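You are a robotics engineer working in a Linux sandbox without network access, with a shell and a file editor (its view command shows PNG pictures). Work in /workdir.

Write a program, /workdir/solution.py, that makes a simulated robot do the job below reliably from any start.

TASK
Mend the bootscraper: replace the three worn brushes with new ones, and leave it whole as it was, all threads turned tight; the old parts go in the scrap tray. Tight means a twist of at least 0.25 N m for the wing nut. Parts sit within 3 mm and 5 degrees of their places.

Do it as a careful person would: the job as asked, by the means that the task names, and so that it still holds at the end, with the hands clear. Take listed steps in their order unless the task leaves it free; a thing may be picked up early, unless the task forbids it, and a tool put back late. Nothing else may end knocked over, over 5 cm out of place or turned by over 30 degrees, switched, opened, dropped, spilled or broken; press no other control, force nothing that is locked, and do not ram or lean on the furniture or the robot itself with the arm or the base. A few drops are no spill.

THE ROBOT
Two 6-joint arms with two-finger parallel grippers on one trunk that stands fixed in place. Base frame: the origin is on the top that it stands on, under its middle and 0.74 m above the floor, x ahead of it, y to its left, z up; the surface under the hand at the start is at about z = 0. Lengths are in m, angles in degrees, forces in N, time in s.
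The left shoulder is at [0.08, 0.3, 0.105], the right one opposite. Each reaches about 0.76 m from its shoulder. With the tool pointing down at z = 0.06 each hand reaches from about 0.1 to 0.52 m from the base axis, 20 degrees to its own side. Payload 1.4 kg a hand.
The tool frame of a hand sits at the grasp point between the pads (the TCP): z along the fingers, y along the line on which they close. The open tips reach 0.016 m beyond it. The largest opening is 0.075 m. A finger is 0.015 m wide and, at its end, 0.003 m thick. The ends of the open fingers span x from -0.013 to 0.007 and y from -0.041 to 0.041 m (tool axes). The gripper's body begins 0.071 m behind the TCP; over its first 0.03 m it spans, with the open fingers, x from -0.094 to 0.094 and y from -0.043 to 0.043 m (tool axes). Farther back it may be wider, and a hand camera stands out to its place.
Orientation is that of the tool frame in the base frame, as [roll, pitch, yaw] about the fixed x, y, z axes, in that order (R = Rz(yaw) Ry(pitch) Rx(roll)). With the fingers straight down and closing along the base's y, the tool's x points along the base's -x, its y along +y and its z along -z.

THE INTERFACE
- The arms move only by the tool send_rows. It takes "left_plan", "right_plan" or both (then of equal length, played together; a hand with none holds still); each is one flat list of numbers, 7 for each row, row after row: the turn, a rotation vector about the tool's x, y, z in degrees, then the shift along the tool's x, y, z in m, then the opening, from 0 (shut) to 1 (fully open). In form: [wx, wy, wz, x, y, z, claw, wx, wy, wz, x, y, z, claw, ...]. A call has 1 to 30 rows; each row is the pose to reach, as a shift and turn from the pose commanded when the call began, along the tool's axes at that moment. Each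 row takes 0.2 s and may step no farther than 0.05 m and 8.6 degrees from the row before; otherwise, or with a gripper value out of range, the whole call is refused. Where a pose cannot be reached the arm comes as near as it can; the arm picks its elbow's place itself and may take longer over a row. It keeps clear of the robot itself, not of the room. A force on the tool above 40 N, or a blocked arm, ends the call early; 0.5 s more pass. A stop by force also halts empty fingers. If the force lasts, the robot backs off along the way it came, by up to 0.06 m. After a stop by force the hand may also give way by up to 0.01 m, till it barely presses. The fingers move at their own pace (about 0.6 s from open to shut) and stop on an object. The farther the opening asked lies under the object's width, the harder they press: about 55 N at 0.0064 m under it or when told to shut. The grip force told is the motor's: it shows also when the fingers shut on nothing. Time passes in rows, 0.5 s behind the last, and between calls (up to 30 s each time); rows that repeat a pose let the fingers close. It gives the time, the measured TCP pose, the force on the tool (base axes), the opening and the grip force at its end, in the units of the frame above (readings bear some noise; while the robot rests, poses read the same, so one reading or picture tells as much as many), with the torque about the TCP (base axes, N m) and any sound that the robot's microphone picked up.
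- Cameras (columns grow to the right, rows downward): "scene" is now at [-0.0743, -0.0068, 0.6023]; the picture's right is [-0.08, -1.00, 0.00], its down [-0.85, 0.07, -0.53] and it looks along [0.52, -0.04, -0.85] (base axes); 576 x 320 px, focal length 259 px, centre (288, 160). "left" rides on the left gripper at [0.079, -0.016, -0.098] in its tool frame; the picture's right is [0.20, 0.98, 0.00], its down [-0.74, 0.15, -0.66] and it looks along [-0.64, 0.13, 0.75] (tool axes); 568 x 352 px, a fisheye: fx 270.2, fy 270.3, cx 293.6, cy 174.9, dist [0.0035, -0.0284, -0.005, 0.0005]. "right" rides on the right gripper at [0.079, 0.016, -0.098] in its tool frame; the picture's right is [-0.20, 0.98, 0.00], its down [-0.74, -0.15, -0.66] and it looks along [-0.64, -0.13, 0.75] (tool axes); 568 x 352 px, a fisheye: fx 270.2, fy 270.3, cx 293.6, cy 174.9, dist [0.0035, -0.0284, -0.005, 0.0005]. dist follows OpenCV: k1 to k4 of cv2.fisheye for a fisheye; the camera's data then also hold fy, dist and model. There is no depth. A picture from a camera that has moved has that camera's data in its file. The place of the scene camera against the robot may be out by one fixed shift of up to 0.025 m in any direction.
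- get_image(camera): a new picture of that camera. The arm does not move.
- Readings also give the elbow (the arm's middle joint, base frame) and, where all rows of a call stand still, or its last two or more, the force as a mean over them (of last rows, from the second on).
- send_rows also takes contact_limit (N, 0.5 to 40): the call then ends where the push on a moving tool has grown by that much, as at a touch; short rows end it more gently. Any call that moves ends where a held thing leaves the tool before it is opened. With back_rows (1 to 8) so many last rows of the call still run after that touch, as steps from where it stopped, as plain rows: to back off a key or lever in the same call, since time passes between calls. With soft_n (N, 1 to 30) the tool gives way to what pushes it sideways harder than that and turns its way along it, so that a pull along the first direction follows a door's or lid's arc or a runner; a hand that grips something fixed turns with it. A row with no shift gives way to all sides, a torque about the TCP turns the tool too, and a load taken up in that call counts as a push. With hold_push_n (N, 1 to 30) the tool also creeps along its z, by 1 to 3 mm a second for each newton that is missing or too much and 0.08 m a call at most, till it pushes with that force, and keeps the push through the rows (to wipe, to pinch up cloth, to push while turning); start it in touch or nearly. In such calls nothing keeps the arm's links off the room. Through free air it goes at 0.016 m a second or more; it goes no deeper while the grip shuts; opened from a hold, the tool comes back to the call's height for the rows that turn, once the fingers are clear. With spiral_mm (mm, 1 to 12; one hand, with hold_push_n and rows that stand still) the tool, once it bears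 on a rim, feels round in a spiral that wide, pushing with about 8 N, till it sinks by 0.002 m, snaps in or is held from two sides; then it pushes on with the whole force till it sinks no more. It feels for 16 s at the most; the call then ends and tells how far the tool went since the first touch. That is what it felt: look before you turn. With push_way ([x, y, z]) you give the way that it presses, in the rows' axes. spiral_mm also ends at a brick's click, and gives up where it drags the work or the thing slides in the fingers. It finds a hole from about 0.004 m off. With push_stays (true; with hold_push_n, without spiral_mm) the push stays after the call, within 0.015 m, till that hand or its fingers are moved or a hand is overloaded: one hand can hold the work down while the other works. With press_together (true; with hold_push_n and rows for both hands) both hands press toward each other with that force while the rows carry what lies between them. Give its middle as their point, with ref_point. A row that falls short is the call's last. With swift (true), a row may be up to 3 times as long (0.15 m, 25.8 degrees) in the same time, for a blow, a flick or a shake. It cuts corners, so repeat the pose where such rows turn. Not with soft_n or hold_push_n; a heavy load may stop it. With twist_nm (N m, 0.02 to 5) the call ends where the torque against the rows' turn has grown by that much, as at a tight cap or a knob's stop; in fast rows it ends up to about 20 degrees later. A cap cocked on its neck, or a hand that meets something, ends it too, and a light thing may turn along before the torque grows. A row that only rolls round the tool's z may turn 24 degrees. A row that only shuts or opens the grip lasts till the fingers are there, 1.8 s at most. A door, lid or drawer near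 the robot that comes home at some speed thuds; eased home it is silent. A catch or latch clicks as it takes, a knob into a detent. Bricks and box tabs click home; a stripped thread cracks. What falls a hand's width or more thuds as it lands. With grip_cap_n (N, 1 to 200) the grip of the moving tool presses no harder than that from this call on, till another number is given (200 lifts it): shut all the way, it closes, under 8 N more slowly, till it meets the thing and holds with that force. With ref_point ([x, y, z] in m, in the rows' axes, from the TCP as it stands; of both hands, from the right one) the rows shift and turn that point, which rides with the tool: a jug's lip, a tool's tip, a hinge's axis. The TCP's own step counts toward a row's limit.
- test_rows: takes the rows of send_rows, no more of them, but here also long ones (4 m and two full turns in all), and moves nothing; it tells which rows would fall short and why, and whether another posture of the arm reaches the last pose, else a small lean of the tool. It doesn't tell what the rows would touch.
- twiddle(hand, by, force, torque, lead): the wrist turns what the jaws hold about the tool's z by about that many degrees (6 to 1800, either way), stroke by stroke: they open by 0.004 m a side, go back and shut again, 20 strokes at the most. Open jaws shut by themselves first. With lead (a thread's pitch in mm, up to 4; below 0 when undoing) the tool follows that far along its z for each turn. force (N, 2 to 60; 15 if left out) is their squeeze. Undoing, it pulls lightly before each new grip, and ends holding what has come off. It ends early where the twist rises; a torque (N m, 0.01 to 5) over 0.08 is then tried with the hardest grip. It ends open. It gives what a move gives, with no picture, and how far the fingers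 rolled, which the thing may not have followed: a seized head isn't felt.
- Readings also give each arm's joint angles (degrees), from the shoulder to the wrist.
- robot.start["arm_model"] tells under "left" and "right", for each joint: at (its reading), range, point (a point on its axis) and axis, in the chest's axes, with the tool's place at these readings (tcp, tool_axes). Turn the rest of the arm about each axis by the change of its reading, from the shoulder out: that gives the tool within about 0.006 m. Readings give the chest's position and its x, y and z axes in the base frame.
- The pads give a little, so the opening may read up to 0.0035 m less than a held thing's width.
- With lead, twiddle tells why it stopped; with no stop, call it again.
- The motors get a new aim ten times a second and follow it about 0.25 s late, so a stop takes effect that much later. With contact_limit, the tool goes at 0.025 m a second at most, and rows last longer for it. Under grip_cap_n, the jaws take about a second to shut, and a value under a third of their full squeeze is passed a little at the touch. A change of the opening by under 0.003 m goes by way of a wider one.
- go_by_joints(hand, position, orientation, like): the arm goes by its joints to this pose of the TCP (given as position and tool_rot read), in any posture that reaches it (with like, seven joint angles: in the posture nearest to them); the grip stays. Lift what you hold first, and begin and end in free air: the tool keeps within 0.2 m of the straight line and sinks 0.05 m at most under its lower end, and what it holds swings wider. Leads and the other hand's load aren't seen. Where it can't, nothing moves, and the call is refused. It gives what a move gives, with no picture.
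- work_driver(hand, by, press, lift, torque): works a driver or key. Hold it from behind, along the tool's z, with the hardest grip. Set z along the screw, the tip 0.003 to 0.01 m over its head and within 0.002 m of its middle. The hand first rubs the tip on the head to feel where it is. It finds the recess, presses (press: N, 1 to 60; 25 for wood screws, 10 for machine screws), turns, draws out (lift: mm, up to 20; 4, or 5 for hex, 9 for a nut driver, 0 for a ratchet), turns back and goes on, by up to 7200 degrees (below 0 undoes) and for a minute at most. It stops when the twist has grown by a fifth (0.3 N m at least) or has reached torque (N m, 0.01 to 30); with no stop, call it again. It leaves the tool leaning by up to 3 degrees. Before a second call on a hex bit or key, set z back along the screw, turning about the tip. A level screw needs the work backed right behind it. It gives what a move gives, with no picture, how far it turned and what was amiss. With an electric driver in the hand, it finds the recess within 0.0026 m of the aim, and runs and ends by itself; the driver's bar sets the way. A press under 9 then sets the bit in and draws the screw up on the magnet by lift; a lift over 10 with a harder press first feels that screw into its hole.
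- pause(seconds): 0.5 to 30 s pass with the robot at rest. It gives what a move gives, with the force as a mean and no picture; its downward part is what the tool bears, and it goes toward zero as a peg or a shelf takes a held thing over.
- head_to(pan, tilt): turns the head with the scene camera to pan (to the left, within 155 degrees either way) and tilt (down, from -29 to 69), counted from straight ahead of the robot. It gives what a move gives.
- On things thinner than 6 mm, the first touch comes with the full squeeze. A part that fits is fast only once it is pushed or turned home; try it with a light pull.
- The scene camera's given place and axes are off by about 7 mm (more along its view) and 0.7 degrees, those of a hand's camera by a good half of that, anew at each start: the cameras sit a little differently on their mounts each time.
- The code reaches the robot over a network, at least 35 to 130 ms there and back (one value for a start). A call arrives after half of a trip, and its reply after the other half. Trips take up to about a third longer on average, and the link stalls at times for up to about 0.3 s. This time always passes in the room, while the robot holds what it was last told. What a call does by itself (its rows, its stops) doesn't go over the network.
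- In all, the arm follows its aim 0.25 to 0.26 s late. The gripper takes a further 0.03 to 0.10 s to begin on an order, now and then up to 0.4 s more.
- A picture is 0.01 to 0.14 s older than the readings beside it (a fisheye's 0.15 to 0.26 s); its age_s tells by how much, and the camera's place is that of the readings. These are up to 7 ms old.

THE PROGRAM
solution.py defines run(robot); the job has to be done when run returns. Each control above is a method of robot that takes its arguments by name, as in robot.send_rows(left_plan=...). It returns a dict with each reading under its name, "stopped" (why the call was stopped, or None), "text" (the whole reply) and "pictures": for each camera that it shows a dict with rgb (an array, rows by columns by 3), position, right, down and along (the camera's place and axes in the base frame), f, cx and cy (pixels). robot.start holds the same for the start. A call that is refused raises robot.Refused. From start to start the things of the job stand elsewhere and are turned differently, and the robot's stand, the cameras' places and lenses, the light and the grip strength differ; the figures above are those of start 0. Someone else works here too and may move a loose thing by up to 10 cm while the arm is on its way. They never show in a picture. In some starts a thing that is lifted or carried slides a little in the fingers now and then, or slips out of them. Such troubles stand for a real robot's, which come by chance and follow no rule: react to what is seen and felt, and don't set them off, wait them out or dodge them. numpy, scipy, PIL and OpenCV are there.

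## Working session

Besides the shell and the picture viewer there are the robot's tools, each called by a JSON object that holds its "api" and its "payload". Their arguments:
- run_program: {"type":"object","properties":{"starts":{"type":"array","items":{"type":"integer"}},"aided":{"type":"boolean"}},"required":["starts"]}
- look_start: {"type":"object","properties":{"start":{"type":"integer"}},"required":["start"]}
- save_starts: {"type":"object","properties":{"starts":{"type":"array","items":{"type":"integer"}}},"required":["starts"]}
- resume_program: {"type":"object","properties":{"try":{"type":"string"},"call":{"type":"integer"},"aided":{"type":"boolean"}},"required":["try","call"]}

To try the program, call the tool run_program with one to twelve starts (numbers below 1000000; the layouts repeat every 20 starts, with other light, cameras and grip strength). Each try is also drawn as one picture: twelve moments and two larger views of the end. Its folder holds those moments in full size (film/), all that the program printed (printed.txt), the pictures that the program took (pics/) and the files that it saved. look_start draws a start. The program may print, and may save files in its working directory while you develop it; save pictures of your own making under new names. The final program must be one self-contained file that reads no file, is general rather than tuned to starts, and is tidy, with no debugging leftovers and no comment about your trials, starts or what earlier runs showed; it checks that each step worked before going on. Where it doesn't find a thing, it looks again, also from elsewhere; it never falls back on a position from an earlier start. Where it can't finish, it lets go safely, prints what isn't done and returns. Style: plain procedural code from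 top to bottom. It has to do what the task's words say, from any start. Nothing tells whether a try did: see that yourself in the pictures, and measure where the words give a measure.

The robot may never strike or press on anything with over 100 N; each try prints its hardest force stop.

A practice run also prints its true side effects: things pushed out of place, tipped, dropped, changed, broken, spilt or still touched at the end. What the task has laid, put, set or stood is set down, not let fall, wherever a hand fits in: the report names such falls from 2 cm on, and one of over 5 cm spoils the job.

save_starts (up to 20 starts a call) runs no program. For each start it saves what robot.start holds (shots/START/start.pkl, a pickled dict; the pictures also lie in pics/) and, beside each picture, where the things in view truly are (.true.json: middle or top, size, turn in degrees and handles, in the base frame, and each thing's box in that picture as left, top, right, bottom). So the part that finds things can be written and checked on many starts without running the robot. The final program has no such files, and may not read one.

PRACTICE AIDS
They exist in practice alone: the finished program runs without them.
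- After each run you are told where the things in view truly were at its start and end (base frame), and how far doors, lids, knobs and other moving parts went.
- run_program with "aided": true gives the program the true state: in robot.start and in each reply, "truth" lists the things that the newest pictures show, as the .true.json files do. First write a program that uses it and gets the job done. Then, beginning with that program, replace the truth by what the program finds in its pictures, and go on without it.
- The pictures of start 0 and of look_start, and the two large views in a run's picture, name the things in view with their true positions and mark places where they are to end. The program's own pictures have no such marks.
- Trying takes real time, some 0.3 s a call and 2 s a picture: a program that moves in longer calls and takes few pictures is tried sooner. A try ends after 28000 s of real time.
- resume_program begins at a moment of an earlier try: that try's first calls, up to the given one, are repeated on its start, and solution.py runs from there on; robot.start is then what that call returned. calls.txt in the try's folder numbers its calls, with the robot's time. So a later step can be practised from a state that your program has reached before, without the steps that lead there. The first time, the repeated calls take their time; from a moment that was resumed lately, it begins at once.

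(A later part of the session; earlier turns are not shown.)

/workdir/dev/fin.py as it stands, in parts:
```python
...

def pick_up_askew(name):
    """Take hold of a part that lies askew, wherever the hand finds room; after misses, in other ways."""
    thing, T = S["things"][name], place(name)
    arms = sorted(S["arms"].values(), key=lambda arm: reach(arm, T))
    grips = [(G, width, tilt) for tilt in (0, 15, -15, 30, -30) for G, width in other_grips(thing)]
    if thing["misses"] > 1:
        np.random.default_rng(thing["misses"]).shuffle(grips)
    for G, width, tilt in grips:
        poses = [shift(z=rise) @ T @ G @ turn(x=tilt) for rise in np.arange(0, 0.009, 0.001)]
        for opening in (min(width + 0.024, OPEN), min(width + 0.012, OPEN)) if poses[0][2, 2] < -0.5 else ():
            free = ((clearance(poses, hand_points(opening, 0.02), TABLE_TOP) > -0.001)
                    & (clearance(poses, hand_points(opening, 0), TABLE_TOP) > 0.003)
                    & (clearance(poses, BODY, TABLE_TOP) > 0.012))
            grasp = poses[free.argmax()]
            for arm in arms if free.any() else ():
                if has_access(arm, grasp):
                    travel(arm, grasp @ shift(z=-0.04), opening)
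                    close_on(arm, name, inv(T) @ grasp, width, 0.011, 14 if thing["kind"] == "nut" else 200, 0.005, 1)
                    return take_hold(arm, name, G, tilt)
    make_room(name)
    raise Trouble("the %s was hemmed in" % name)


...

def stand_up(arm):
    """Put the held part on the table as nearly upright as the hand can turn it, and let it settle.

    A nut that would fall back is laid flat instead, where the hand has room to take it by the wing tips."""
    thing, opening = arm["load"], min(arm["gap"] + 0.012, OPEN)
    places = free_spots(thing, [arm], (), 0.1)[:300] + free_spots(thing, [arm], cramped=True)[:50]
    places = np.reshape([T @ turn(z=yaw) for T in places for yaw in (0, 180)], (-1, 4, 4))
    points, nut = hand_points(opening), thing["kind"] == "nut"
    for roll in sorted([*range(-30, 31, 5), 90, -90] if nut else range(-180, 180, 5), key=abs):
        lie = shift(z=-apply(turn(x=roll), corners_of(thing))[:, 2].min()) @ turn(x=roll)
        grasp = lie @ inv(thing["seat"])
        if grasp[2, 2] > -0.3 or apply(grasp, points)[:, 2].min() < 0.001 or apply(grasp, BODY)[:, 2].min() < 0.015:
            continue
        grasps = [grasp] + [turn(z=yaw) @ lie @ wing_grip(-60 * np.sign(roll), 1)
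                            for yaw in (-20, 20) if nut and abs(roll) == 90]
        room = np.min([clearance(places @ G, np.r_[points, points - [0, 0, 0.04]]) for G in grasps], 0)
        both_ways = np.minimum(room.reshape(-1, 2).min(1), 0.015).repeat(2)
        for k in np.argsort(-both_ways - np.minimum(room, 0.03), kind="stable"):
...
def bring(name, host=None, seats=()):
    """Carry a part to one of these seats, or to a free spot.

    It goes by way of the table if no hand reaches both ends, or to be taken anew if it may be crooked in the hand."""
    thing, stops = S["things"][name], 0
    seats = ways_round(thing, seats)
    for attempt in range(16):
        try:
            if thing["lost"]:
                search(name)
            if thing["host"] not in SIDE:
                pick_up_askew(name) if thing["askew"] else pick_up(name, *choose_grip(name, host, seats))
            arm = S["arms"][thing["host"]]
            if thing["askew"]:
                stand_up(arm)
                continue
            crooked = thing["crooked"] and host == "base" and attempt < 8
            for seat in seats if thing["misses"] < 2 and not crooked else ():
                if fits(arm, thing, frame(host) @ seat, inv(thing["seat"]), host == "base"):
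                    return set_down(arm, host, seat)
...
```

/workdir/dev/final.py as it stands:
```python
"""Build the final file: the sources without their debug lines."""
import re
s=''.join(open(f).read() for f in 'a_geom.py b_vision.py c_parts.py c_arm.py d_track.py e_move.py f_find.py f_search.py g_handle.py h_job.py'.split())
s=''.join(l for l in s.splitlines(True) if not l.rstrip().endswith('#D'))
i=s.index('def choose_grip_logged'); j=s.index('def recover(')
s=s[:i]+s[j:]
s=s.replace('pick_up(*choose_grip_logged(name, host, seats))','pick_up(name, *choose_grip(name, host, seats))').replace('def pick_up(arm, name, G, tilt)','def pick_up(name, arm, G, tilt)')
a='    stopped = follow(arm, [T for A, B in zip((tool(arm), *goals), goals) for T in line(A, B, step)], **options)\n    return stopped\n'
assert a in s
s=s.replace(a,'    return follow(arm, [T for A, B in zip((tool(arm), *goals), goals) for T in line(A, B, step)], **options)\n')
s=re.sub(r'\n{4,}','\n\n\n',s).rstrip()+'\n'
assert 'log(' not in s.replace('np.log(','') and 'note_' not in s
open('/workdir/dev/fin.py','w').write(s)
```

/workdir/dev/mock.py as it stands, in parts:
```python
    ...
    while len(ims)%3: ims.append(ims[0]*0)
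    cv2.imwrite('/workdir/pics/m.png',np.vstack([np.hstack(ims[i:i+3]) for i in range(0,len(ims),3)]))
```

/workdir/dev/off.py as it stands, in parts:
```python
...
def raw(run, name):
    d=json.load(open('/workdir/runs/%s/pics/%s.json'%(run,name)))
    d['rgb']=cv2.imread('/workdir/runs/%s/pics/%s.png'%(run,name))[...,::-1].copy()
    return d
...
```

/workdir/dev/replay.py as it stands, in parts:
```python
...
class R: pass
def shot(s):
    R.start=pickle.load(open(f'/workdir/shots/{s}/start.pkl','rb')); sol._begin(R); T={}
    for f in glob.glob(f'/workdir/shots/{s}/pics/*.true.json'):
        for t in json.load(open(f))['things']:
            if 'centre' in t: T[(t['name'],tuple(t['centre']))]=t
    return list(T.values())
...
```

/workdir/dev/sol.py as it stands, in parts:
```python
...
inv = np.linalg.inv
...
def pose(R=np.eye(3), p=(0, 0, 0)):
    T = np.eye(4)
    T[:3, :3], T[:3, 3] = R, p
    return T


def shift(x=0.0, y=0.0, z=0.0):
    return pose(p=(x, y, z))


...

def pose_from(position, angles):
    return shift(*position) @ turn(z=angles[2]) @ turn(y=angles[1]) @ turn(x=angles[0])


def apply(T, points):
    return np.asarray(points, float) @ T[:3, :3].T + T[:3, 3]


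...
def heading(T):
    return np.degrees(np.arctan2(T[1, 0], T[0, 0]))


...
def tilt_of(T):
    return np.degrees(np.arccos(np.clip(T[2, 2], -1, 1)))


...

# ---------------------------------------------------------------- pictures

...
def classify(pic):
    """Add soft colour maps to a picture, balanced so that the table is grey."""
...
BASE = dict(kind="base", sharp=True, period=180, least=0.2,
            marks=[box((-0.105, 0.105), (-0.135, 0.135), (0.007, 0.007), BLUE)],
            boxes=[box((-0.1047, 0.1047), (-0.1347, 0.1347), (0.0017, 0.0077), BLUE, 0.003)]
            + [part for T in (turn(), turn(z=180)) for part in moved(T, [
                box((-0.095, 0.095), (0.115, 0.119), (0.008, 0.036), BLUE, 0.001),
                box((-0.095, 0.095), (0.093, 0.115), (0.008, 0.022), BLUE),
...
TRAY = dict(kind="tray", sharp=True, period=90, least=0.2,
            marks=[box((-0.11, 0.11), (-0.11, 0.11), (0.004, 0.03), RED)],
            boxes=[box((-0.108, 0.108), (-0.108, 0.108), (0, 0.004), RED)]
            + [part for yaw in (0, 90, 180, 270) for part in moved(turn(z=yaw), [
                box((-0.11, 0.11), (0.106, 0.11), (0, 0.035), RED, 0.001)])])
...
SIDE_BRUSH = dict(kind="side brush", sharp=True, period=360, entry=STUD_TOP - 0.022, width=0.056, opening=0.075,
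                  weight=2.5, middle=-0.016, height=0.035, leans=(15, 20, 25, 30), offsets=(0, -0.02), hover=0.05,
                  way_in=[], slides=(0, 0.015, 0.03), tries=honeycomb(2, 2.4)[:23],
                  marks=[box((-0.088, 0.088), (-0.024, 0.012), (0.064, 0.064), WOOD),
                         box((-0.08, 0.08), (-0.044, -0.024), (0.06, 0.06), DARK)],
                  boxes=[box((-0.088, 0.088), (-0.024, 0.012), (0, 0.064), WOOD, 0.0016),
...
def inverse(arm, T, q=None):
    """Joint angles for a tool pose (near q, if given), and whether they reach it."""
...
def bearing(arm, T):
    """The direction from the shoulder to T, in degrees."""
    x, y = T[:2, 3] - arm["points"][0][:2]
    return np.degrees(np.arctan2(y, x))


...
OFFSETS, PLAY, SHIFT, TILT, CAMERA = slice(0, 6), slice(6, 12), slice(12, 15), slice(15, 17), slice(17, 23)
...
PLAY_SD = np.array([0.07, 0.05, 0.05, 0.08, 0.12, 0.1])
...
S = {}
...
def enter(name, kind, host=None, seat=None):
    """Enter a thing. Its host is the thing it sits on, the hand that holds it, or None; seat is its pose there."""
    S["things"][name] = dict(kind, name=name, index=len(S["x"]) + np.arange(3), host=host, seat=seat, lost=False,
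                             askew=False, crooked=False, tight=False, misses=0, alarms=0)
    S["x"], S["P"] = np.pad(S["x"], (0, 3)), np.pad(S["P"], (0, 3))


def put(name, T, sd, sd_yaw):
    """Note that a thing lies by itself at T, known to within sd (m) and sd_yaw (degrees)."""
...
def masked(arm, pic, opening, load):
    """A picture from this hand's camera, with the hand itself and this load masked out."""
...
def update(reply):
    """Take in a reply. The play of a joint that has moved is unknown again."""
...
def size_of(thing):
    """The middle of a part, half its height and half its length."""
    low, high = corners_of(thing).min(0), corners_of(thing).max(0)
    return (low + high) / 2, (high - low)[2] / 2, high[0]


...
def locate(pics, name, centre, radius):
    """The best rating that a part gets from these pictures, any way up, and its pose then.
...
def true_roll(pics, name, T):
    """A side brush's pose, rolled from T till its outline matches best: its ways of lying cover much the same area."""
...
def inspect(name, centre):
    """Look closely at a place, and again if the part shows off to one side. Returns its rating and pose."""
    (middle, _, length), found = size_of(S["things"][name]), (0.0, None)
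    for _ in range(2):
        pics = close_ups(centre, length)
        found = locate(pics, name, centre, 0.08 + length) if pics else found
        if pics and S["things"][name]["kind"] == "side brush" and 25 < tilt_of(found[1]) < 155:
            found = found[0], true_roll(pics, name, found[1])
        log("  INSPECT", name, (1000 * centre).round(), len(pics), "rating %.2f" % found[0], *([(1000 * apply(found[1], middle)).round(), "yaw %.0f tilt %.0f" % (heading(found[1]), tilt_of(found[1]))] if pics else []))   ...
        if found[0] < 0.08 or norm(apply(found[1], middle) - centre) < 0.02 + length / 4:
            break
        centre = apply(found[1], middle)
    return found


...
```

{"api": "run_program", "payload": {"starts": [242,243,244,245,247,248,252,255]}}

```text
start 242: the program ran to its end; ended at 1059 s after 671 calls; force stops 0; side effects: none; picture: runs/033_start242/film.png
truly, at the start (base frame, m): green sole brush middle [0.251, 0.257, 0.019], turned -167.0 degrees; green sole brush middle [0.418, 0.327, 0.019], turned -93.0 degrees; green sole brush middle [0.485, 0.283, 0.019], turned -89.0 degrees; black side brush middle [0.385, 0.078, 0.054], turned 90.0 degrees; black side brush middle [0.385, -0.093, 0.054], turned -90.0 degrees; wing nut middle [0.385, 0.094, 0.097], turned -90.0 degrees; wing nut middle [0.385, -0.109, 0.097], turned -90.0 degrees; worn brush middle [0.323, -0.008, 0.027], turned -90.0 degrees; worn brush middle [0.385, -0.008, 0.027], turned -90.0 degrees; worn brush middle [0.447, -0.008, 0.027], turned -90.0 degrees; scrap top [0.395, -0.308, 0.004], turned -90.0 degrees; scrap tray middle [0.395, -0.308, 0.018], turned -90.0 degrees; bootscraper base middle [0.385, -0.008, 0.05], turned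 -90.0 degrees; leaflet middle [0.631, -0.003, 0.133], turned -93.0 degrees
truly, at the end (base frame, m): green sole brush middle [0.447, -0.007, 0.027], turned 90.0 degrees; green sole brush middle [0.385, -0.008, 0.027], turned 90.0 degrees; green sole brush middle [0.323, -0.007, 0.027], turned -90.0 degrees; black side brush middle [0.384, 0.078, 0.054], turned 90.0 degrees; black side brush middle [0.384, -0.094, 0.054], turned -90.0 degrees; wing nut middle [0.385, 0.094, 0.097], turned -48.0 degrees; wing nut middle [0.385, -0.11, 0.097], turned -170.0 degrees; worn brush middle [0.395, -0.365, 0.023], turned -180.0 degrees; worn brush middle [0.394, -0.305, 0.023], turned -180.0 degrees; worn brush middle [0.396, -0.244, 0.023], turned -180.0 degrees; scrap top [0.395, -0.307, 0.004], turned -90.0 degrees; scrap tray middle [0.395, -0.307, 0.018], turned -90.0 degrees; table tennis ball middle [0.115, -0.788, 0.028], turned 90.0 degrees; drinks bottle middle [0.38, -0.798, 0.077], turned -90.0 degrees; kit caddy middle [0.28, -0.842, 0.023], turned -90.0 degrees; table tennis ball middle [0.115, -0.858, 0.028], turned 90.0 degrees
Trying again: the new brush 3 was not at its place
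Done: the new brushes are in, both wing nuts are tight, and the worn brushes are in the tray.

start 243: the program ran to its end; ended at 1046 s after 689 calls; force stops 0; side effects: none; picture: runs/033_start243/film.png
truly, at the start (base frame, m): green sole brush middle [0.134, 0.447, 0.019], turned 106.0 degrees; green sole brush middle [0.359, 0.46, 0.019], turned -93.0 degrees; green sole brush middle [0.516, 0.563, 0.019], turned 129.0 degrees; black side brush middle [0.385, 0.278, 0.054], turned 90.0 degrees; black side brush middle [0.385, 0.107, 0.054], turned -90.0 degrees; wing nut middle [0.385, 0.294, 0.097], turned -90.0 degrees; wing nut middle [0.385, 0.091, 0.097], turned -90.0 degrees; worn brush middle [0.323, 0.192, 0.027], turned -90.0 degrees; worn brush middle [0.385, 0.192, 0.027], turned -90.0 degrees; worn brush middle [0.447, 0.192, 0.027], turned -90.0 degrees; scrap top [0.395, -0.108, 0.004], turned -90.0 degrees; bootscraper base middle [0.385, 0.192, 0.05], turned -90.0 degrees; scrap tray middle [0.395, -0.108, 0.018], turned -90.0 degrees; leaflet middle [0.639, 0.189, 0.133], turned -92.0 degrees; drinks bottle middle [0.38, -0.598, 0.077], turned -90.0 degrees; kit caddy middle [0.28, -0.642, 0.023], turned -90.0 degrees
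truly, at the end (base frame, m): green sole brush middle [0.447, 0.193, 0.027], turned -90.0 degrees; green sole brush middle [0.385, 0.193, 0.027], turned 90.0 degrees; green sole brush middle [0.323, 0.193, 0.027], turned -90.0 degrees; black side brush middle [0.385, 0.279, 0.054], turned 90.0 degrees; black side brush middle [0.385, 0.107, 0.054], turned -90.0 degrees; wing nut middle [0.385, 0.295, 0.097], turned -20.0 degrees; wing nut middle [0.385, 0.091, 0.097], turned -48.0 degrees; worn brush middle [0.399, -0.169, 0.023], turned -179.0 degrees; worn brush middle [0.395, -0.107, 0.023], turned 0.0 degrees; worn brush middle [0.398, -0.045, 0.023], turned 180.0 degrees; scrap top [0.395, -0.108, 0.004], turned -90.0 degrees; scrap tray middle [0.395, -0.108, 0.018], turned -90.0 degrees; table tennis ball middle [0.115, -0.588, 0.028], turned 90.0 degrees; bootscraper base middle [0.385, 0.193, 0.05], turned -90.0 degrees; drinks bottle middle [0.38, -0.598, 0.077], turned -90.0 degrees; kit caddy middle [0.28, -0.642, 0.023], turned -90.0 degrees
Trying again: the fingers did not get down beside the new brush 3
Done: the new brushes are in, both wing nuts are tight, and the worn brushes are in the tray.

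start 244: the program ran to its end; ended at 1041 s after 706 calls; force stops 0; side effects: none; picture: runs/033_start244/film.png
truly, at the start (base frame, m): green sole brush middle [0.244, 0.413, 0.019], turned 123.0 degrees; green sole brush middle [0.405, 0.352, 0.019], turned -87.0 degrees; green sole brush middle [0.552, 0.445, 0.019], turned 90.0 degrees; black side brush middle [0.385, 0.178, 0.054], turned 90.0 degrees; black side brush middle [0.385, 0.007, 0.054], turned -90.0 degrees; wing nut middle [0.385, 0.194, 0.097], turned -90.0 degrees; wing nut middle [0.385, -0.009, 0.097], turned -90.0 degrees; worn brush middle [0.323, 0.092, 0.027], turned -90.0 degrees; worn brush middle [0.385, 0.092, 0.027], turned -90.0 degrees; worn brush middle [0.447, 0.092, 0.027], turned -90.0 degrees; scrap top [0.395, -0.208, 0.004], turned -90.0 degrees; scrap tray middle [0.395, -0.208, 0.018], turned -90.0 degrees; bootscraper base middle [0.385, 0.092, 0.05], turned -90.0 degrees; leaflet middle [0.628, 0.105, 0.133], turned -92.0 degrees; drinks bottle middle [0.38, -0.698, 0.077], turned -90.0 degrees
truly, at the end (base frame, m): green sole brush middle [0.447, 0.092, 0.027], turned 90.0 degrees; green sole brush middle [0.385, 0.093, 0.027], turned -90.0 degrees; green sole brush middle [0.323, 0.092, 0.027], turned 90.0 degrees; black side brush middle [0.385, 0.179, 0.054], turned 90.0 degrees; black side brush middle [0.384, 0.006, 0.054], turned -90.0 degrees; wing nut middle [0.385, 0.195, 0.097], turned -43.0 degrees; wing nut middle [0.385, -0.009, 0.097], turned -162.0 degrees; worn brush middle [0.393, -0.265, 0.023], turned -180.0 degrees; worn brush middle [0.393, -0.205, 0.023], turned -179.0 degrees; worn brush middle [0.395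, -0.142, 0.023], turned 180.0 degrees; scrap top [0.395, -0.207, 0.004], turned -90.0 degrees; scrap tray middle [0.395, -0.207, 0.018], turned -90.0 degrees; table tennis ball middle [0.115, -0.688, 0.028], turned 90.0 degrees; drinks bottle middle [0.38, -0.698, 0.077], turned -90.0 degrees; bootscraper base middle [0.385, 0.093, 0.05], turned -90.0 degrees; kit caddy middle [0.28, -0.742, 0.023], turned -90.0 degrees
Done: the new brushes are in, both wing nuts are tight, and the worn brushes are in the tray.

start 245: the program ran to its end; ended at 1205 s after 808 calls; force stops 0; side effects: none; picture: runs/033_start245/film.png
truly, at the start (base frame, m): green sole brush middle [0.157, 0.119, 0.019], turned -67.0 degrees; green sole brush middle [0.284, 0.233, 0.019], turned -85.0 degrees; green sole brush middle [0.467, 0.264, 0.019], turned -173.0 degrees; black side brush middle [0.335, 0.028, 0.054], turned 90.0 degrees; black side brush middle [0.335, -0.143, 0.054], turned -90.0 degrees; wing nut middle [0.335, 0.044, 0.097], turned -90.0 degrees; wing nut middle [0.335, -0.159, 0.097], turned -90.0 degrees; worn brush middle [0.273, -0.058, 0.027], turned -90.0 degrees; worn brush middle [0.335, -0.058, 0.027], turned -90.0 degrees; worn brush middle [0.397, -0.058, 0.027], turned -90.0 degrees; scrap top [0.345, -0.358, 0.004], turned -90.0 degrees; scrap tray middle [0.345, -0.358, 0.018], turned -90.0 degrees; bootscraper base middle [0.335, -0.058, 0.05], turned -90.0 degrees; leaflet middle [0.584, -0.049, 0.133], turned -93.0 degrees
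truly, at the end (base frame, m): green sole brush middle [0.396, -0.057, 0.027], turned -90.0 degrees; green sole brush middle [0.336, -0.057, 0.027], turned -90.0 degrees; green sole brush middle [0.273, -0.057, 0.027], turned 90.0 degrees; black side brush middle [0.335, 0.028, 0.054], turned 90.0 degrees; black side brush middle [0.335, -0.144, 0.054], turned -90.0 degrees; wing nut middle [0.335, 0.045, 0.097], turned 114.0 degrees; wing nut middle [0.335, -0.159, 0.097], turned -171.0 degrees; worn brush middle [0.345, -0.416, 0.023], turned 180.0 degrees; worn brush middle [0.344, -0.355, 0.023], turned 180.0 degrees; worn brush middle [0.347, -0.294, 0.023], turned 180.0 degrees; scrap top [0.345, -0.357, 0.004], turned -90.0 degrees; scrap tray middle [0.345, -0.357, 0.018], turned -90.0 degrees; bootscraper base middle [0.335, -0.057, 0.05], turned -90.0 degrees; drinks bottle middle [0.33, -0.848, 0.077], turned -90.0 degrees; table tennis ball middle [0.065, -0.838, 0.028], turned 90.0 degrees
Trying again: the left wing nut was not at its place
Trying again: the left wing nut was not at its place
Trying again: the left wing nut was not at its place
Done: the new brushes are in, both wing nuts are tight, and the worn brushes are in the tray.

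start 247: the program ran to its end; ended at 969 s after 656 calls; force stops 0; side effects: none; picture: runs/033_start247/film.png
truly, at the start (base frame, m): green sole brush middle [0.239, 0.203, 0.019], turned 104.0 degrees; green sole brush middle [0.358, 0.253, 0.019], turned -91.0 degrees; green sole brush middle [0.466, 0.332, 0.019], turned 92.0 degrees; black side brush middle [0.335, 0.028, 0.054], turned 90.0 degrees; black side brush middle [0.335, -0.143, 0.054], turned -90.0 degrees; wing nut middle [0.335, 0.044, 0.097], turned -90.0 degrees; wing nut middle [0.335, -0.159, 0.097], turned -90.0 degrees; worn brush middle [0.273, -0.058, 0.027], turned -90.0 degrees; worn brush middle [0.335, -0.058, 0.027], turned -90.0 degrees; worn brush middle [0.397, -0.058, 0.027], turned -90.0 degrees; scrap top [0.345, -0.358, 0.004], turned -90.0 degrees; scrap tray middle [0.345, -0.358, 0.018], turned -90.0 degrees; bootscraper base middle [0.335, -0.058, 0.05], turned -90.0 degrees; leaflet middle [0.59, -0.045, 0.133], turned -92.0 degrees
truly, at the end (base frame, m): green sole brush middle [0.397, -0.058, 0.027], turned 90.0 degrees; green sole brush middle [0.335, -0.058, 0.027], turned -90.0 degrees; green sole brush middle [0.273, -0.058, 0.027], turned 90.0 degrees; black side brush middle [0.336, 0.029, 0.054], turned 90.0 degrees; black side brush middle [0.334, -0.144, 0.054], turned -90.0 degrees; wing nut middle [0.335, 0.044, 0.097], turned -66.0 degrees; wing nut middle [0.335, -0.16, 0.097], turned -169.0 degrees; worn brush middle [0.343, -0.417, 0.023], turned -180.0 degrees; worn brush middle [0.345, -0.356, 0.023], turned -180.0 degrees; worn brush middle [0.347, -0.295, 0.023], turned -180.0 degrees; scrap top [0.345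, -0.359, 0.004], turned -90.0 degrees; scrap tray middle [0.345, -0.359, 0.018], turned -90.0 degrees; bootscraper base middle [0.335, -0.058, 0.05], turned -90.0 degrees; drinks bottle middle [0.33, -0.848, 0.077], turned -90.0 degrees; table tennis ball middle [0.065, -0.838, 0.028], turned 90.0 degrees
Trying again: the left wing nut was not at its place
Done: the new brushes are in, both wing nuts are tight, and the worn brushes are in the tray.

start 248: the program ran to its end; ended at 1056 s after 683 calls; force stops 0; side effects: none; picture: runs/033_start248/film.png
truly, at the start (base frame, m): green sole brush middle [0.164, 0.496, 0.019], turned 64.0 degrees; green sole brush middle [0.327, 0.456, 0.019], turned -101.0 degrees; green sole brush middle [0.452, 0.489, 0.019], turned -85.0 degrees; black side brush middle [0.385, 0.278, 0.054], turned 90.0 degrees; black side brush middle [0.385, 0.107, 0.054], turned -90.0 degrees; wing nut middle [0.385, 0.294, 0.097], turned -90.0 degrees; wing nut middle [0.385, 0.091, 0.097], turned -90.0 degrees; worn brush middle [0.323, 0.192, 0.027], turned -90.0 degrees; worn brush middle [0.385, 0.192, 0.027], turned -90.0 degrees; worn brush middle [0.447, 0.192, 0.027], turned -90.0 degrees; scrap top [0.395, -0.108, 0.004], turned -90.0 degrees; bootscraper base middle [0.385, 0.192, 0.05], turned -90.0 degrees; scrap tray middle [0.395, -0.108, 0.018], turned -90.0 degrees; leaflet middle [0.627, 0.269, 0.133], turned -91.0 degrees; drinks bottle middle [0.38, -0.598, 0.077], turned -90.0 degrees; kit caddy middle [0.28, -0.642, 0.023], turned -90.0 degrees
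truly, at the end (base frame, m): green sole brush middle [0.447, 0.192, 0.027], turned -90.0 degrees; green sole brush middle [0.385, 0.192, 0.027], turned 90.0 degrees; green sole brush middle [0.323, 0.192, 0.027], turned 90.0 degrees; black side brush middle [0.385, 0.278, 0.054], turned 90.0 degrees; black side brush middle [0.385, 0.107, 0.054], turned -90.0 degrees; wing nut middle [0.385, 0.295, 0.097], turned -21.0 degrees; wing nut middle [0.385, 0.091, 0.097], turned -49.0 degrees; worn brush middle [0.382, -0.175, 0.023], turned -180.0 degrees; worn brush middle [0.394, -0.108, 0.023], turned 0.0 degrees; worn brush middle [0.393, -0.047, 0.023], turned -1.0 degrees; scrap top [0.395, -0.109, 0.004], turned -90.0 degrees; scrap tray middle [0.395, -0.109, 0.018], turned -90.0 degrees; table tennis ball middle [0.115, -0.588, 0.028], turned 90.0 degrees; bootscraper base middle [0.385, 0.193, 0.05], turned -90.0 degrees; drinks bottle middle [0.38, -0.598, 0.077], turned -90.0 degrees; kit caddy middle [0.28, -0.642, 0.023], turned -90.0 degrees
Trying again: the right arm was held up on its way
Trying again: a brush has been moved near the spot for the left side brush
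Trying again: the worn brush 1 was not at its place
Done: the new brushes are in, both wing nuts are tight, and the worn brushes are in the tray.

start 252: the program ran to its end; ended at 1365 s after 908 calls; force stops 0; side effects: bb scrap was pushed out of place; picture: runs/033_start252/film.png
truly, at the start (base frame, m): green sole brush middle [0.276, 0.435, 0.019], turned 142.0 degrees; green sole brush middle [0.405, 0.388, 0.019], turned -91.0 degrees; green sole brush middle [0.529, 0.359, 0.019], turned 59.0 degrees; black side brush middle [0.385, 0.178, 0.054], turned 90.0 degrees; black side brush middle [0.385, 0.007, 0.054], turned -90.0 degrees; wing nut middle [0.385, 0.194, 0.097], turned -90.0 degrees; wing nut middle [0.385, -0.009, 0.097], turned -90.0 degrees; worn brush middle [0.323, 0.092, 0.027], turned -90.0 degrees; worn brush middle [0.385, 0.092, 0.027], turned -90.0 degrees; worn brush middle [0.447, 0.092, 0.027], turned -90.0 degrees; scrap top [0.395, -0.208, 0.004], turned -90.0 degrees; scrap tray middle [0.395, -0.208, 0.018], turned -90.0 degrees; bootscraper base middle [0.385, 0.092, 0.05], turned -90.0 degrees; leaflet middle [0.641, 0.016, 0.133], turned -88.0 degrees; drinks bottle middle [0.38, -0.698, 0.077], turned -90.0 degrees
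truly, at the end (base frame, m): green sole brush middle [0.447, 0.092, 0.027], turned 90.0 degrees; green sole brush middle [0.385, 0.092, 0.027], turned -90.0 degrees; green sole brush middle [0.323, 0.092, 0.027], turned -90.0 degrees; black side brush middle [0.382, 0.47, 0.032], turned -92.0 degrees; black side brush middle [0.11, 0.569, 0.032], turned -45.0 degrees; wing nut middle [0.295, 0.302, 0.011], turned -50.0 degrees; wing nut middle [0.198, -0.184, 0.011], turned 160.0 degrees; worn brush middle [0.426, -0.325, 0.023], turned -174.0 degrees; worn brush middle [0.428, -0.262, 0.023], turned -174.0 degrees; worn brush middle [0.41, -0.204, 0.023], turned -175.0 degrees; scrap top [0.418, -0.268, 0.004], turned -85.0 degrees; scrap tray middle [0.418, -0.268, 0.018], turned -85.0 degrees; table tennis ball middle [0.115, -0.688, 0.028], turned 90.0 degrees; drinks bottle middle [0.38, -0.698, 0.077], turned -90.0 degrees; bootscraper base middle [0.385, 0.092, 0.05], turned -90.0 degrees; kit caddy middle [0.28, -0.742, 0.023], turned -90.0 degrees
Trying again: the right side brush slipped out of the fingers
Trying again: the worn brush 3 has shifted in the fingers
Trying again: the tray was not at its place
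Trying again: the new brush 3 did not go down into its place
Trying again: the new brush 3 did not go down into its place
Trying again: the new brush 2 was not at its place
Trying again: the left side brush slipped out of the fingers
Stopped, because the left side brush could not be brought to its place. Not done: the left side brush is not on the base; the right side brush is not on the base; the left wing nut is not tightened; the right wing nut is not tightened.

start 255: the program ran to its end; ended at 222 s after 132 calls; force stops 0; side effects: bb nut1 is still touched; picture: runs/033_start255/film.png
truly, at the start (base frame, m): green sole brush middle [0.188, 0.234, 0.019], turned -75.0 degrees; green sole brush middle [0.358, 0.104, 0.019], turned 7.0 degrees; green sole brush middle [0.572, 0.198, 0.019], turned -43.0 degrees; black side brush middle [0.335, -0.022, 0.054], turned 90.0 degrees; black side brush middle [0.335, -0.193, 0.054], turned -90.0 degrees; wing nut middle [0.335, -0.006, 0.097], turned -90.0 degrees; wing nut middle [0.335, -0.209, 0.097], turned -90.0 degrees; worn brush middle [0.273, -0.108, 0.027], turned -90.0 degrees; worn brush middle [0.335, -0.108, 0.027], turned -90.0 degrees; worn brush middle [0.397, -0.108, 0.027], turned -90.0 degrees; scrap top [0.345, -0.408, 0.004], turned -90.0 degrees; scrap tray middle [0.345, -0.408, 0.018], turned -90.0 degrees; leaflet middle [0.576, -0.228, 0.133], turned -92.0 degrees; bootscraper base middle [0.335, -0.108, 0.05], turned -90.0 degrees
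truly, at the end (base frame, m): green sole brush middle [0.188, 0.234, 0.019], turned -75.0 degrees; green sole brush middle [0.358, 0.104, 0.019], turned 7.0 degrees; green sole brush middle [0.572, 0.198, 0.019], turned -43.0 degrees; black side brush middle [0.335, -0.022, 0.054], turned 90.0 degrees; black side brush middle [0.335, -0.193, 0.054], turned -90.0 degrees; wing nut middle [0.335, -0.006, 0.097], turned -90.0 degrees; wing nut middle [0.199, -0.435, 0.138], turned 50.0 degrees; worn brush middle [0.273, -0.108, 0.027], turned -90.0 degrees; worn brush middle [0.335, -0.108, 0.027], turned -90.0 degrees; worn brush middle [0.397, -0.108, 0.027], turned -90.0 degrees; scrap top [0.345, -0.408, 0.004], turned -90.0 degrees; scrap tray middle [0.345, -0.408, 0.018], turned -90.0 degrees; bootscraper base middle [0.335, -0.108, 0.05], turned -90.0 degrees; leaflet middle [0.576, -0.228, 0.133], turned -92.0 degrees
Trying again: the right wing nut slipped out of the fingers
Stopped, because there is no room on the table for the right wing nut. Not done: the new brush 1 is not on the base; the new brush 2 is not on the base; the new brush 3 is not on the base; the worn brush 1 is not in the tray; the worn brush 2 is not in the tray; the worn brush 3 is not in the tray; the left wing nut is not tightened; the right wing nut is not tightened.
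The right hand is hindered: there is no room on the table for the right wing nut
```

View /workdir/runs/033_start255/film.png

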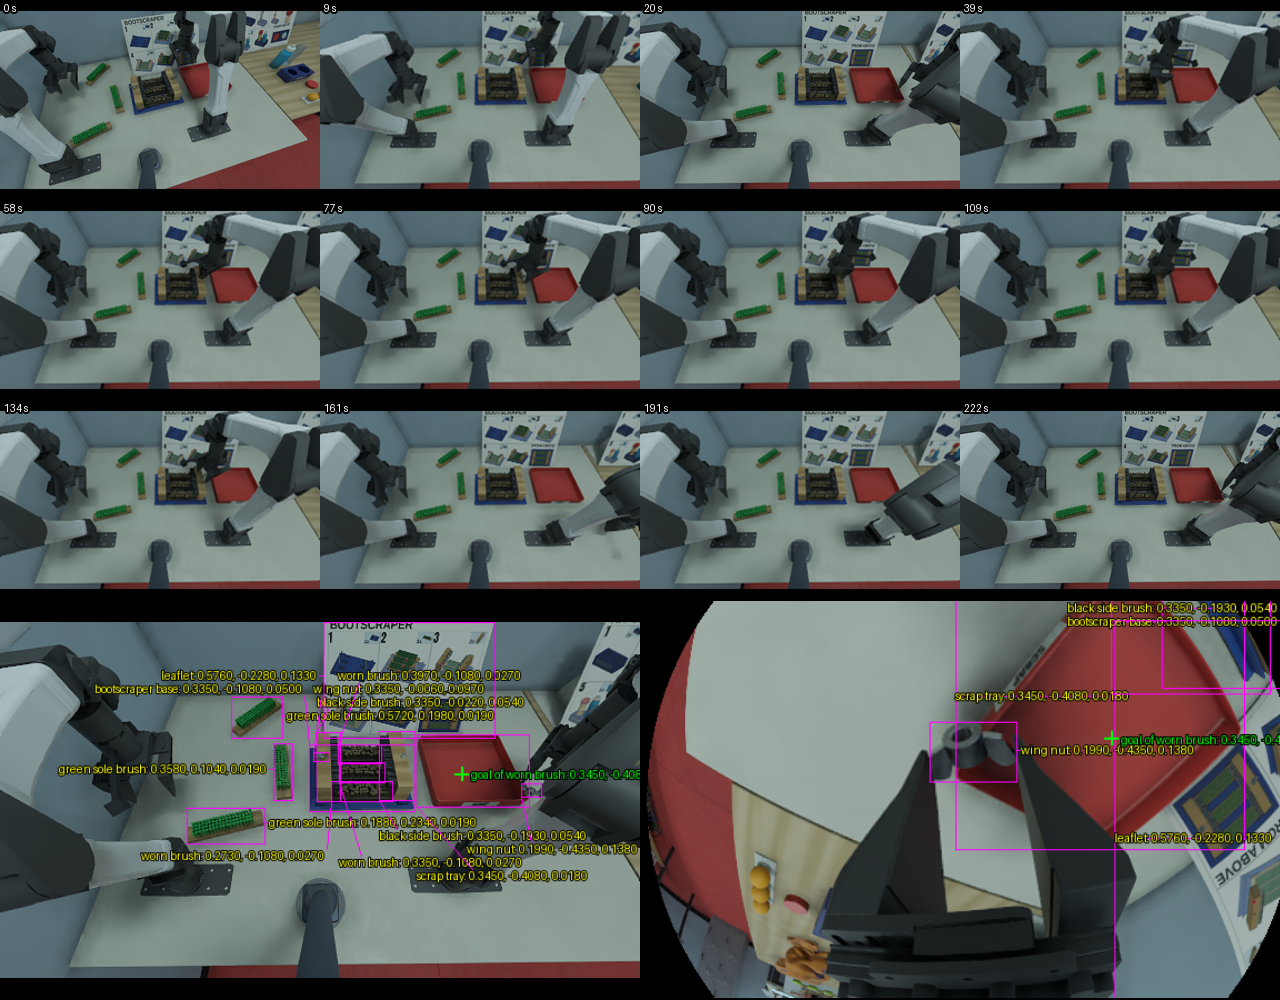

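View /workdir/runs/033_start252/film.png

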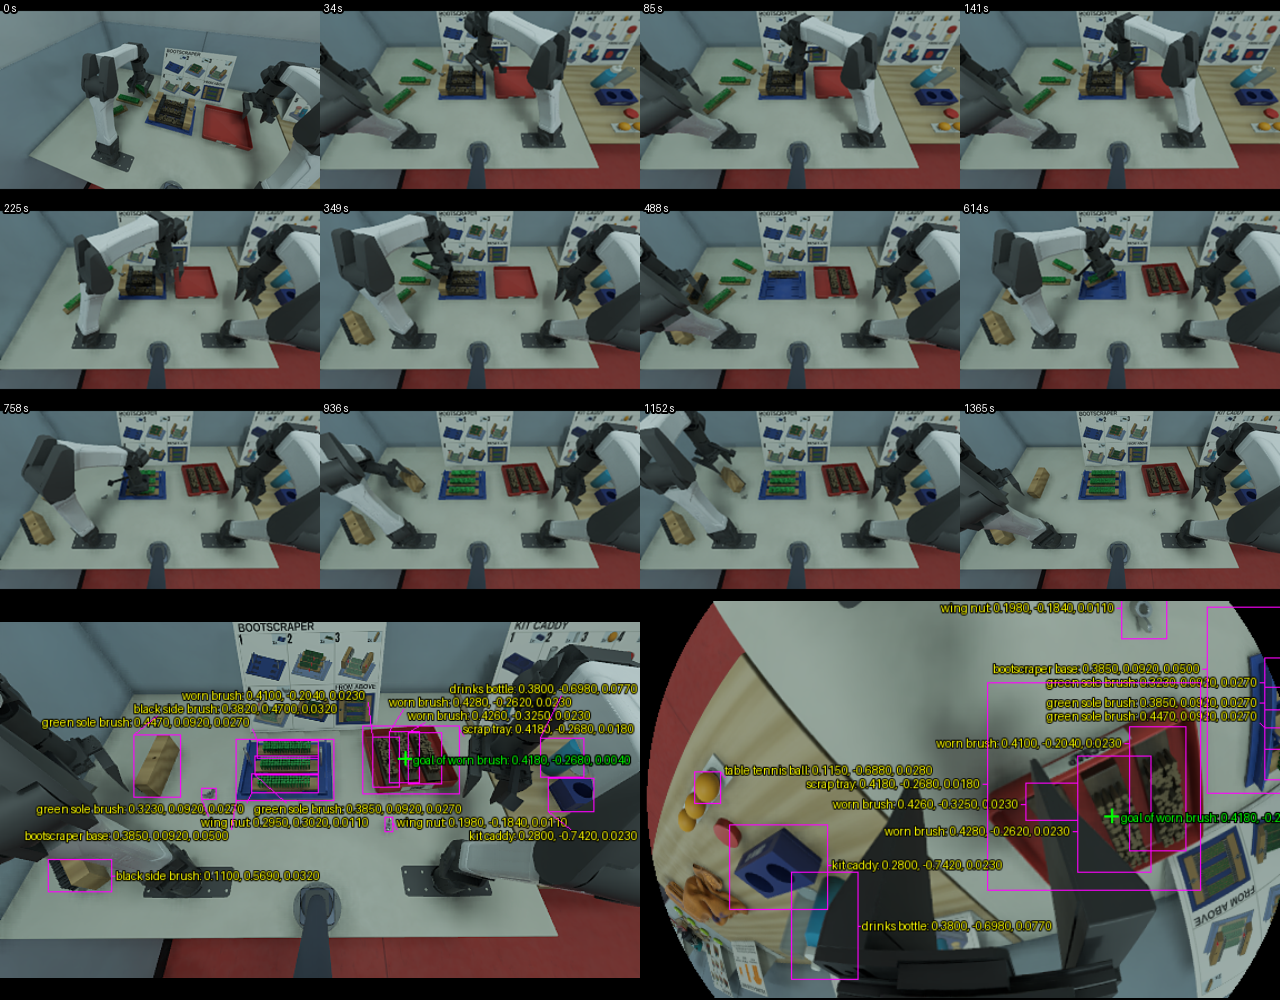

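```bash
cd /workdir; tail -48 solution.py; tail -12 runs/033_start255/calls.txt; ls runs/033_start255/pics | grep png | tail -8
```

```text
            take_off_nut(side)
        if side + " side brush" in hosted("base"):
            bring(side + " side brush")


def assemble():
    """Fetch what has fallen, and fit the bare base in the leaflet's order: new brushes, side brushes, nuts."""
    for name in [name for name, thing in S["things"].items() if thing["lost"]]:
        bring(name)
    for seat in SOLE_SEATS[::-1]:
        loose = [name for name in hosted(None) if name.startswith("new brush")]
        bring(min(loose, key=lambda name: norm(place(name)[:2, 3])), "base", [seat])
    for side in "left", "right":
        bring(side + " side brush", "base", [SIDE_SEATS[side]])
    for side in "right", "left":
        put_on_nut(side)


def assemble_again(why):
    """If a nut has fallen in among the brushes, take them all off to get at it, and begin again."""
    fallen = [name for name in hosted(None) if S["things"][name]["kind"] == "nut" and over_base(place(name))]
    if not fallen or any(arm["load"] for arm in S["arms"].values()):
        raise why
    recover(why)
    for name in fallen:
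        lose_track(name)
    take_off_sides()
    for name in hosted("base"):
        bring(name)
    assemble()


def run(robot):
    begin(robot)
    try:
        survey()
        take_off_sides()
        for k, seat in enumerate(TRAY_SEATS):
            bring("worn brush %d" % (k + 1), "tray", [seat])
        try:
            assemble()
        except Missing as why:
            assemble_again(why)
        print("Done: the new brushes are in, both wing nuts are tight, and the worn brushes are in the tray.")
    except (Trouble, Missing, robot.Refused) as why:
        print("Stopped, because %s. Not done: %s." % (why, "; ".join(left_to_do())))
    for arm in sorted(S["arms"].values(), key=lambda arm: not arm["load"]):
        withdraw(arm)
121 195.1 s send_rows
122 196.2 s pause
123 196.2 s get_image
124 198.7 s test_rows
125 204.3 s send_rows
126 206.5 s send_rows
127 209.0 s send_rows
128 215.0 s send_rows
129 215.8 s send_rows
130 216.8 s send_rows
131 218.0 s send_rows
132 222.0 s send_rows
082_right.png
100_right.png
127_right.png
131_right.png
136_right.png
140_right.png
145_right.png
149_right.png
```

```bash
cd /workdir/dev; awk '$2>780' ../runs/033_start252/calls.txt | awk '{printf "%s", substr($4,1,1)} END{print ""}'; python3 - <<'E'
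p='g_handle.py'; s=open(p).read()
old='''    for roll in sorted([*range(-30, 31, 5), 90, -90] if nut else range(-180, 180, 5), key=abs):
'''
new='''    for roll in sorted(range(-180, 180, 5), key=lambda roll: (nut and abs(roll) > 30 and abs(roll) != 90, abs(roll))):
'''
assert old in s; s=s.replace(old,new)
old='''where the hand has room to take it by the wing tips."""'''
new='''where the hand has room to take it by the wing tips;
    failing that, it is put down any way up, to be taken anew."""'''
assert old in s; s=s.replace(old,new)
open(p,'w').write(s)
E
python3 final.py; cp fin.py ../solution.py; cd ..; python3 -c "import solution"; awk 'length>120' solution.py | wc -l; diff dev/old/v18/fin_run032.py solution.py
```

```text
pssgtspgtspgtspgtspgtspgtspgtsssstsssspsstspgtspgtspgtssstsssspsstspgtspgtspgtsssstsssspsstspgtspgtspgtsssstsssspsstspgtspgtspgtsssstsssspsstspgtspgtspgtsssstsssspsstspgtspgtspgtsssstsssspsstspgtspgtspgtsssstsssspsstspgtspgtspgtsssstsssspsstspgtspgtspgtsssstsssspsstspgtspgtspgtsssstsssspsstspgtspgtspgtsssstsssspsstspgtspgtspgtsssstsssspsstspgtspgtspgtsssstsssspsstspgtspgtspgtsssstsssspsss
0
2025c2025,2026
<     A nut that would fall back is laid flat instead, where the hand has room to take it by the wing tips."""
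---
>     A nut that would fall back is laid flat instead, where the hand has room to take it by the wing tips;
>     failing that, it is put down any way up, to be taken anew."""
2030c2031
<     for roll in sorted([*range(-30, 31, 5), 90, -90] if nut else range(-180, 180, 5), key=abs):
---
>     for roll in sorted(range(-180, 180, 5), key=lambda roll: (nut and abs(roll) > 30 and abs(roll) != 90, abs(roll))):
```

```bash
cd /workdir/dev; cat a_geom.py b_vision.py c_parts.py c_arm.py d_track.py e_move.py f_find.py f_search.py g_handle.py h_job.py x5.py z_debug.py > sol.py; cat > t_252.py <<'E'
from replay import *
import off,glob,os
RUN='033_start252'
T=shot(12); arm=S['arms']['left']
def cam(p):
    u,_,vt=np.linalg.svd(np.c_[p['right'],p['down'],p['along']]); return pose(u@vt,p['position'])
M=inv(arm['read'])@cam(R.start['pictures']['left'])
def rp(name):
    d=off.raw(RUN,name+'_left'); T=cam(d)@inv(M); g=np.array([bearing(arm,T),10,100,60,90,0.])
    q,ok=inverse(arm,T,g)
    arm.update(q=q,read=T,motors=q,aim=q,sent=T,gap=.075)
    i=arm['index'][PLAY]; S['x'][i]=0; S['P'][i,:]=0; S['P'][:,i]=0; S['P'][i,i]=PLAY_SD**2
    return masked(arm,classify(d),.075,None)
S['ends']={s:dict(arm=None,given=shift(z=.6),ray=np.array([0,y,-.6])) for s,y in ((1,.68),(-1,-.495))}
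enter('base',BASE); put('base',shift(.385,.092),.005,1); enter('tray',TRAY); put('tray',shift(.418,-.268),.005,1)
name='left side brush'; enter(name,SIDE_BRUSH); put(name,shift(.38,.47),.003,3); S['things'][name]['lost']=True
names=sorted((os.path.basename(f).split('_')[0] for f in glob.glob('/workdir/runs/%s/pics/*_left.png'%RUN)),key=int)[-6:]
print(names); ims=[]
for tri in names[:3],names[3:]:
    pics=[rp(n) for n in tri]; r,T=locate(pics,name,np.array([.382,.47,.032]),.168)
    print('%.2f'%r,(1000*apply(T,size_of(SIDE_BRUSH)[0])).round(),'yaw %.0f tilt %.0f'%(heading(T),tilt_of(T)),'true_roll %.0f'%tilt_of(true_roll(pics,name,T)),flush=True)
    ims.append(np.hstack([p['rgb'][::-1,::-1,::-1] for p in pics]))
cv2.imwrite('/workdir/pics/m.png',cv2.resize(np.vstack(ims),None,fx=.8,fy=.8))
E
timeout 40 python3 t_252.py
```

```text
['922', '926', '930', '947', '951', '955']
0.94 [399. 383.  26.] yaw 46 tilt 53 true_roll 55
0.95 [399. 385.  26.] yaw 46 tilt 56 true_roll 57
```

View /workdir/pics/m.png

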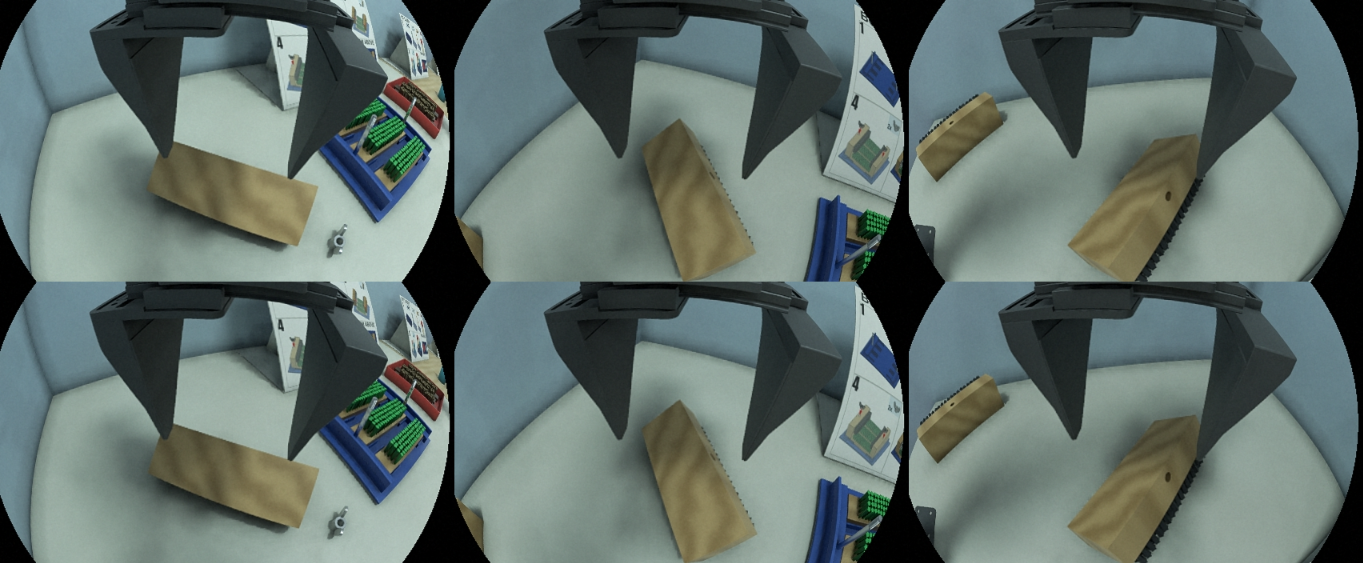

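```bash
cd /workdir/dev; python3 - <<'E'
p='g_handle.py'; s=open(p).read()
def sub(a,b):
    global s
    assert s.count(a)==1,a; s=s.replace(a,b)
sub('def pick_up_askew(name):','def pick_up_askew(name, falls):')
sub('wherever the hand finds room; after misses, in other ways."""','wherever the hand finds room; after misses or falls back, in other ways."""')
sub('''    if thing["misses"] > 1:
        np.random.default_rng(thing["misses"]).shuffle(grips)''','''    if thing["misses"] > 1 or falls > 2 and falls % 2:
        np.random.default_rng(thing["misses"] + falls).shuffle(grips)''')
sub('thing, stops = S["things"][name], 0','thing, stops, falls = S["things"][name], 0, 0')
sub('for attempt in range(16):','for attempt in range(24):')
sub('pick_up_askew(name) if','pick_up_askew(name, falls) if')
sub('''                stand_up(arm)
                continue''','''                stand_up(arm)
                falls += 1
                continue''')
open(p,'w').write(s)
E
python3 final.py; cp fin.py ../solution.py; cd ..; python3 -c "import solution"; awk 'length>120' solution.py | wc -l; grep -n "pick_up_askew" solution.py; diff dev/old/v18/fin_run032.py solution.py | grep '^>'; for r in 242 243 244 245 247 248 252 255; do d=runs/033_start$r; echo $r $(stat -c %y $d/solution.py $d/film.png $d/pics/* | cut -c12-19 | sort | sed -n '1p;$p'); done
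```

```text
0
1972:def pick_up_askew(name, falls):
2066:                pick_up_askew(name, falls) if thing["askew"] else pick_up(name, *choose_grip(name, host, seats))
> def pick_up_askew(name, falls):
>     """Take hold of a part that lies askew, wherever the hand finds room; after misses or falls back, in other ways."""
>     if thing["misses"] > 1 or falls > 2 and falls % 2:
>         np.random.default_rng(thing["misses"] + falls).shuffle(grips)
>     A nut that would fall back is laid flat instead, where the hand has room to take it by the wing tips;
>     failing that, it is put down any way up, to be taken anew."""
>     for roll in sorted(range(-180, 180, 5), key=lambda roll: (nut and abs(roll) > 30 and abs(roll) != 90, abs(roll))):
>     thing, stops, falls = S["things"][name], 0, 0
>     for attempt in range(24):
>                 pick_up_askew(name, falls) if thing["askew"] else pick_up(name, *choose_grip(name, host, seats))
>                 falls += 1
242 00:00:00 06:00:31
243 00:00:00 06:00:30
244 00:00:00 06:00:54
245 00:00:00 06:00:24
247 00:00:00 06:00:57
248 00:00:00 06:00:56
252 00:00:00 06:00:29
255 00:00:00 06:00:53
```

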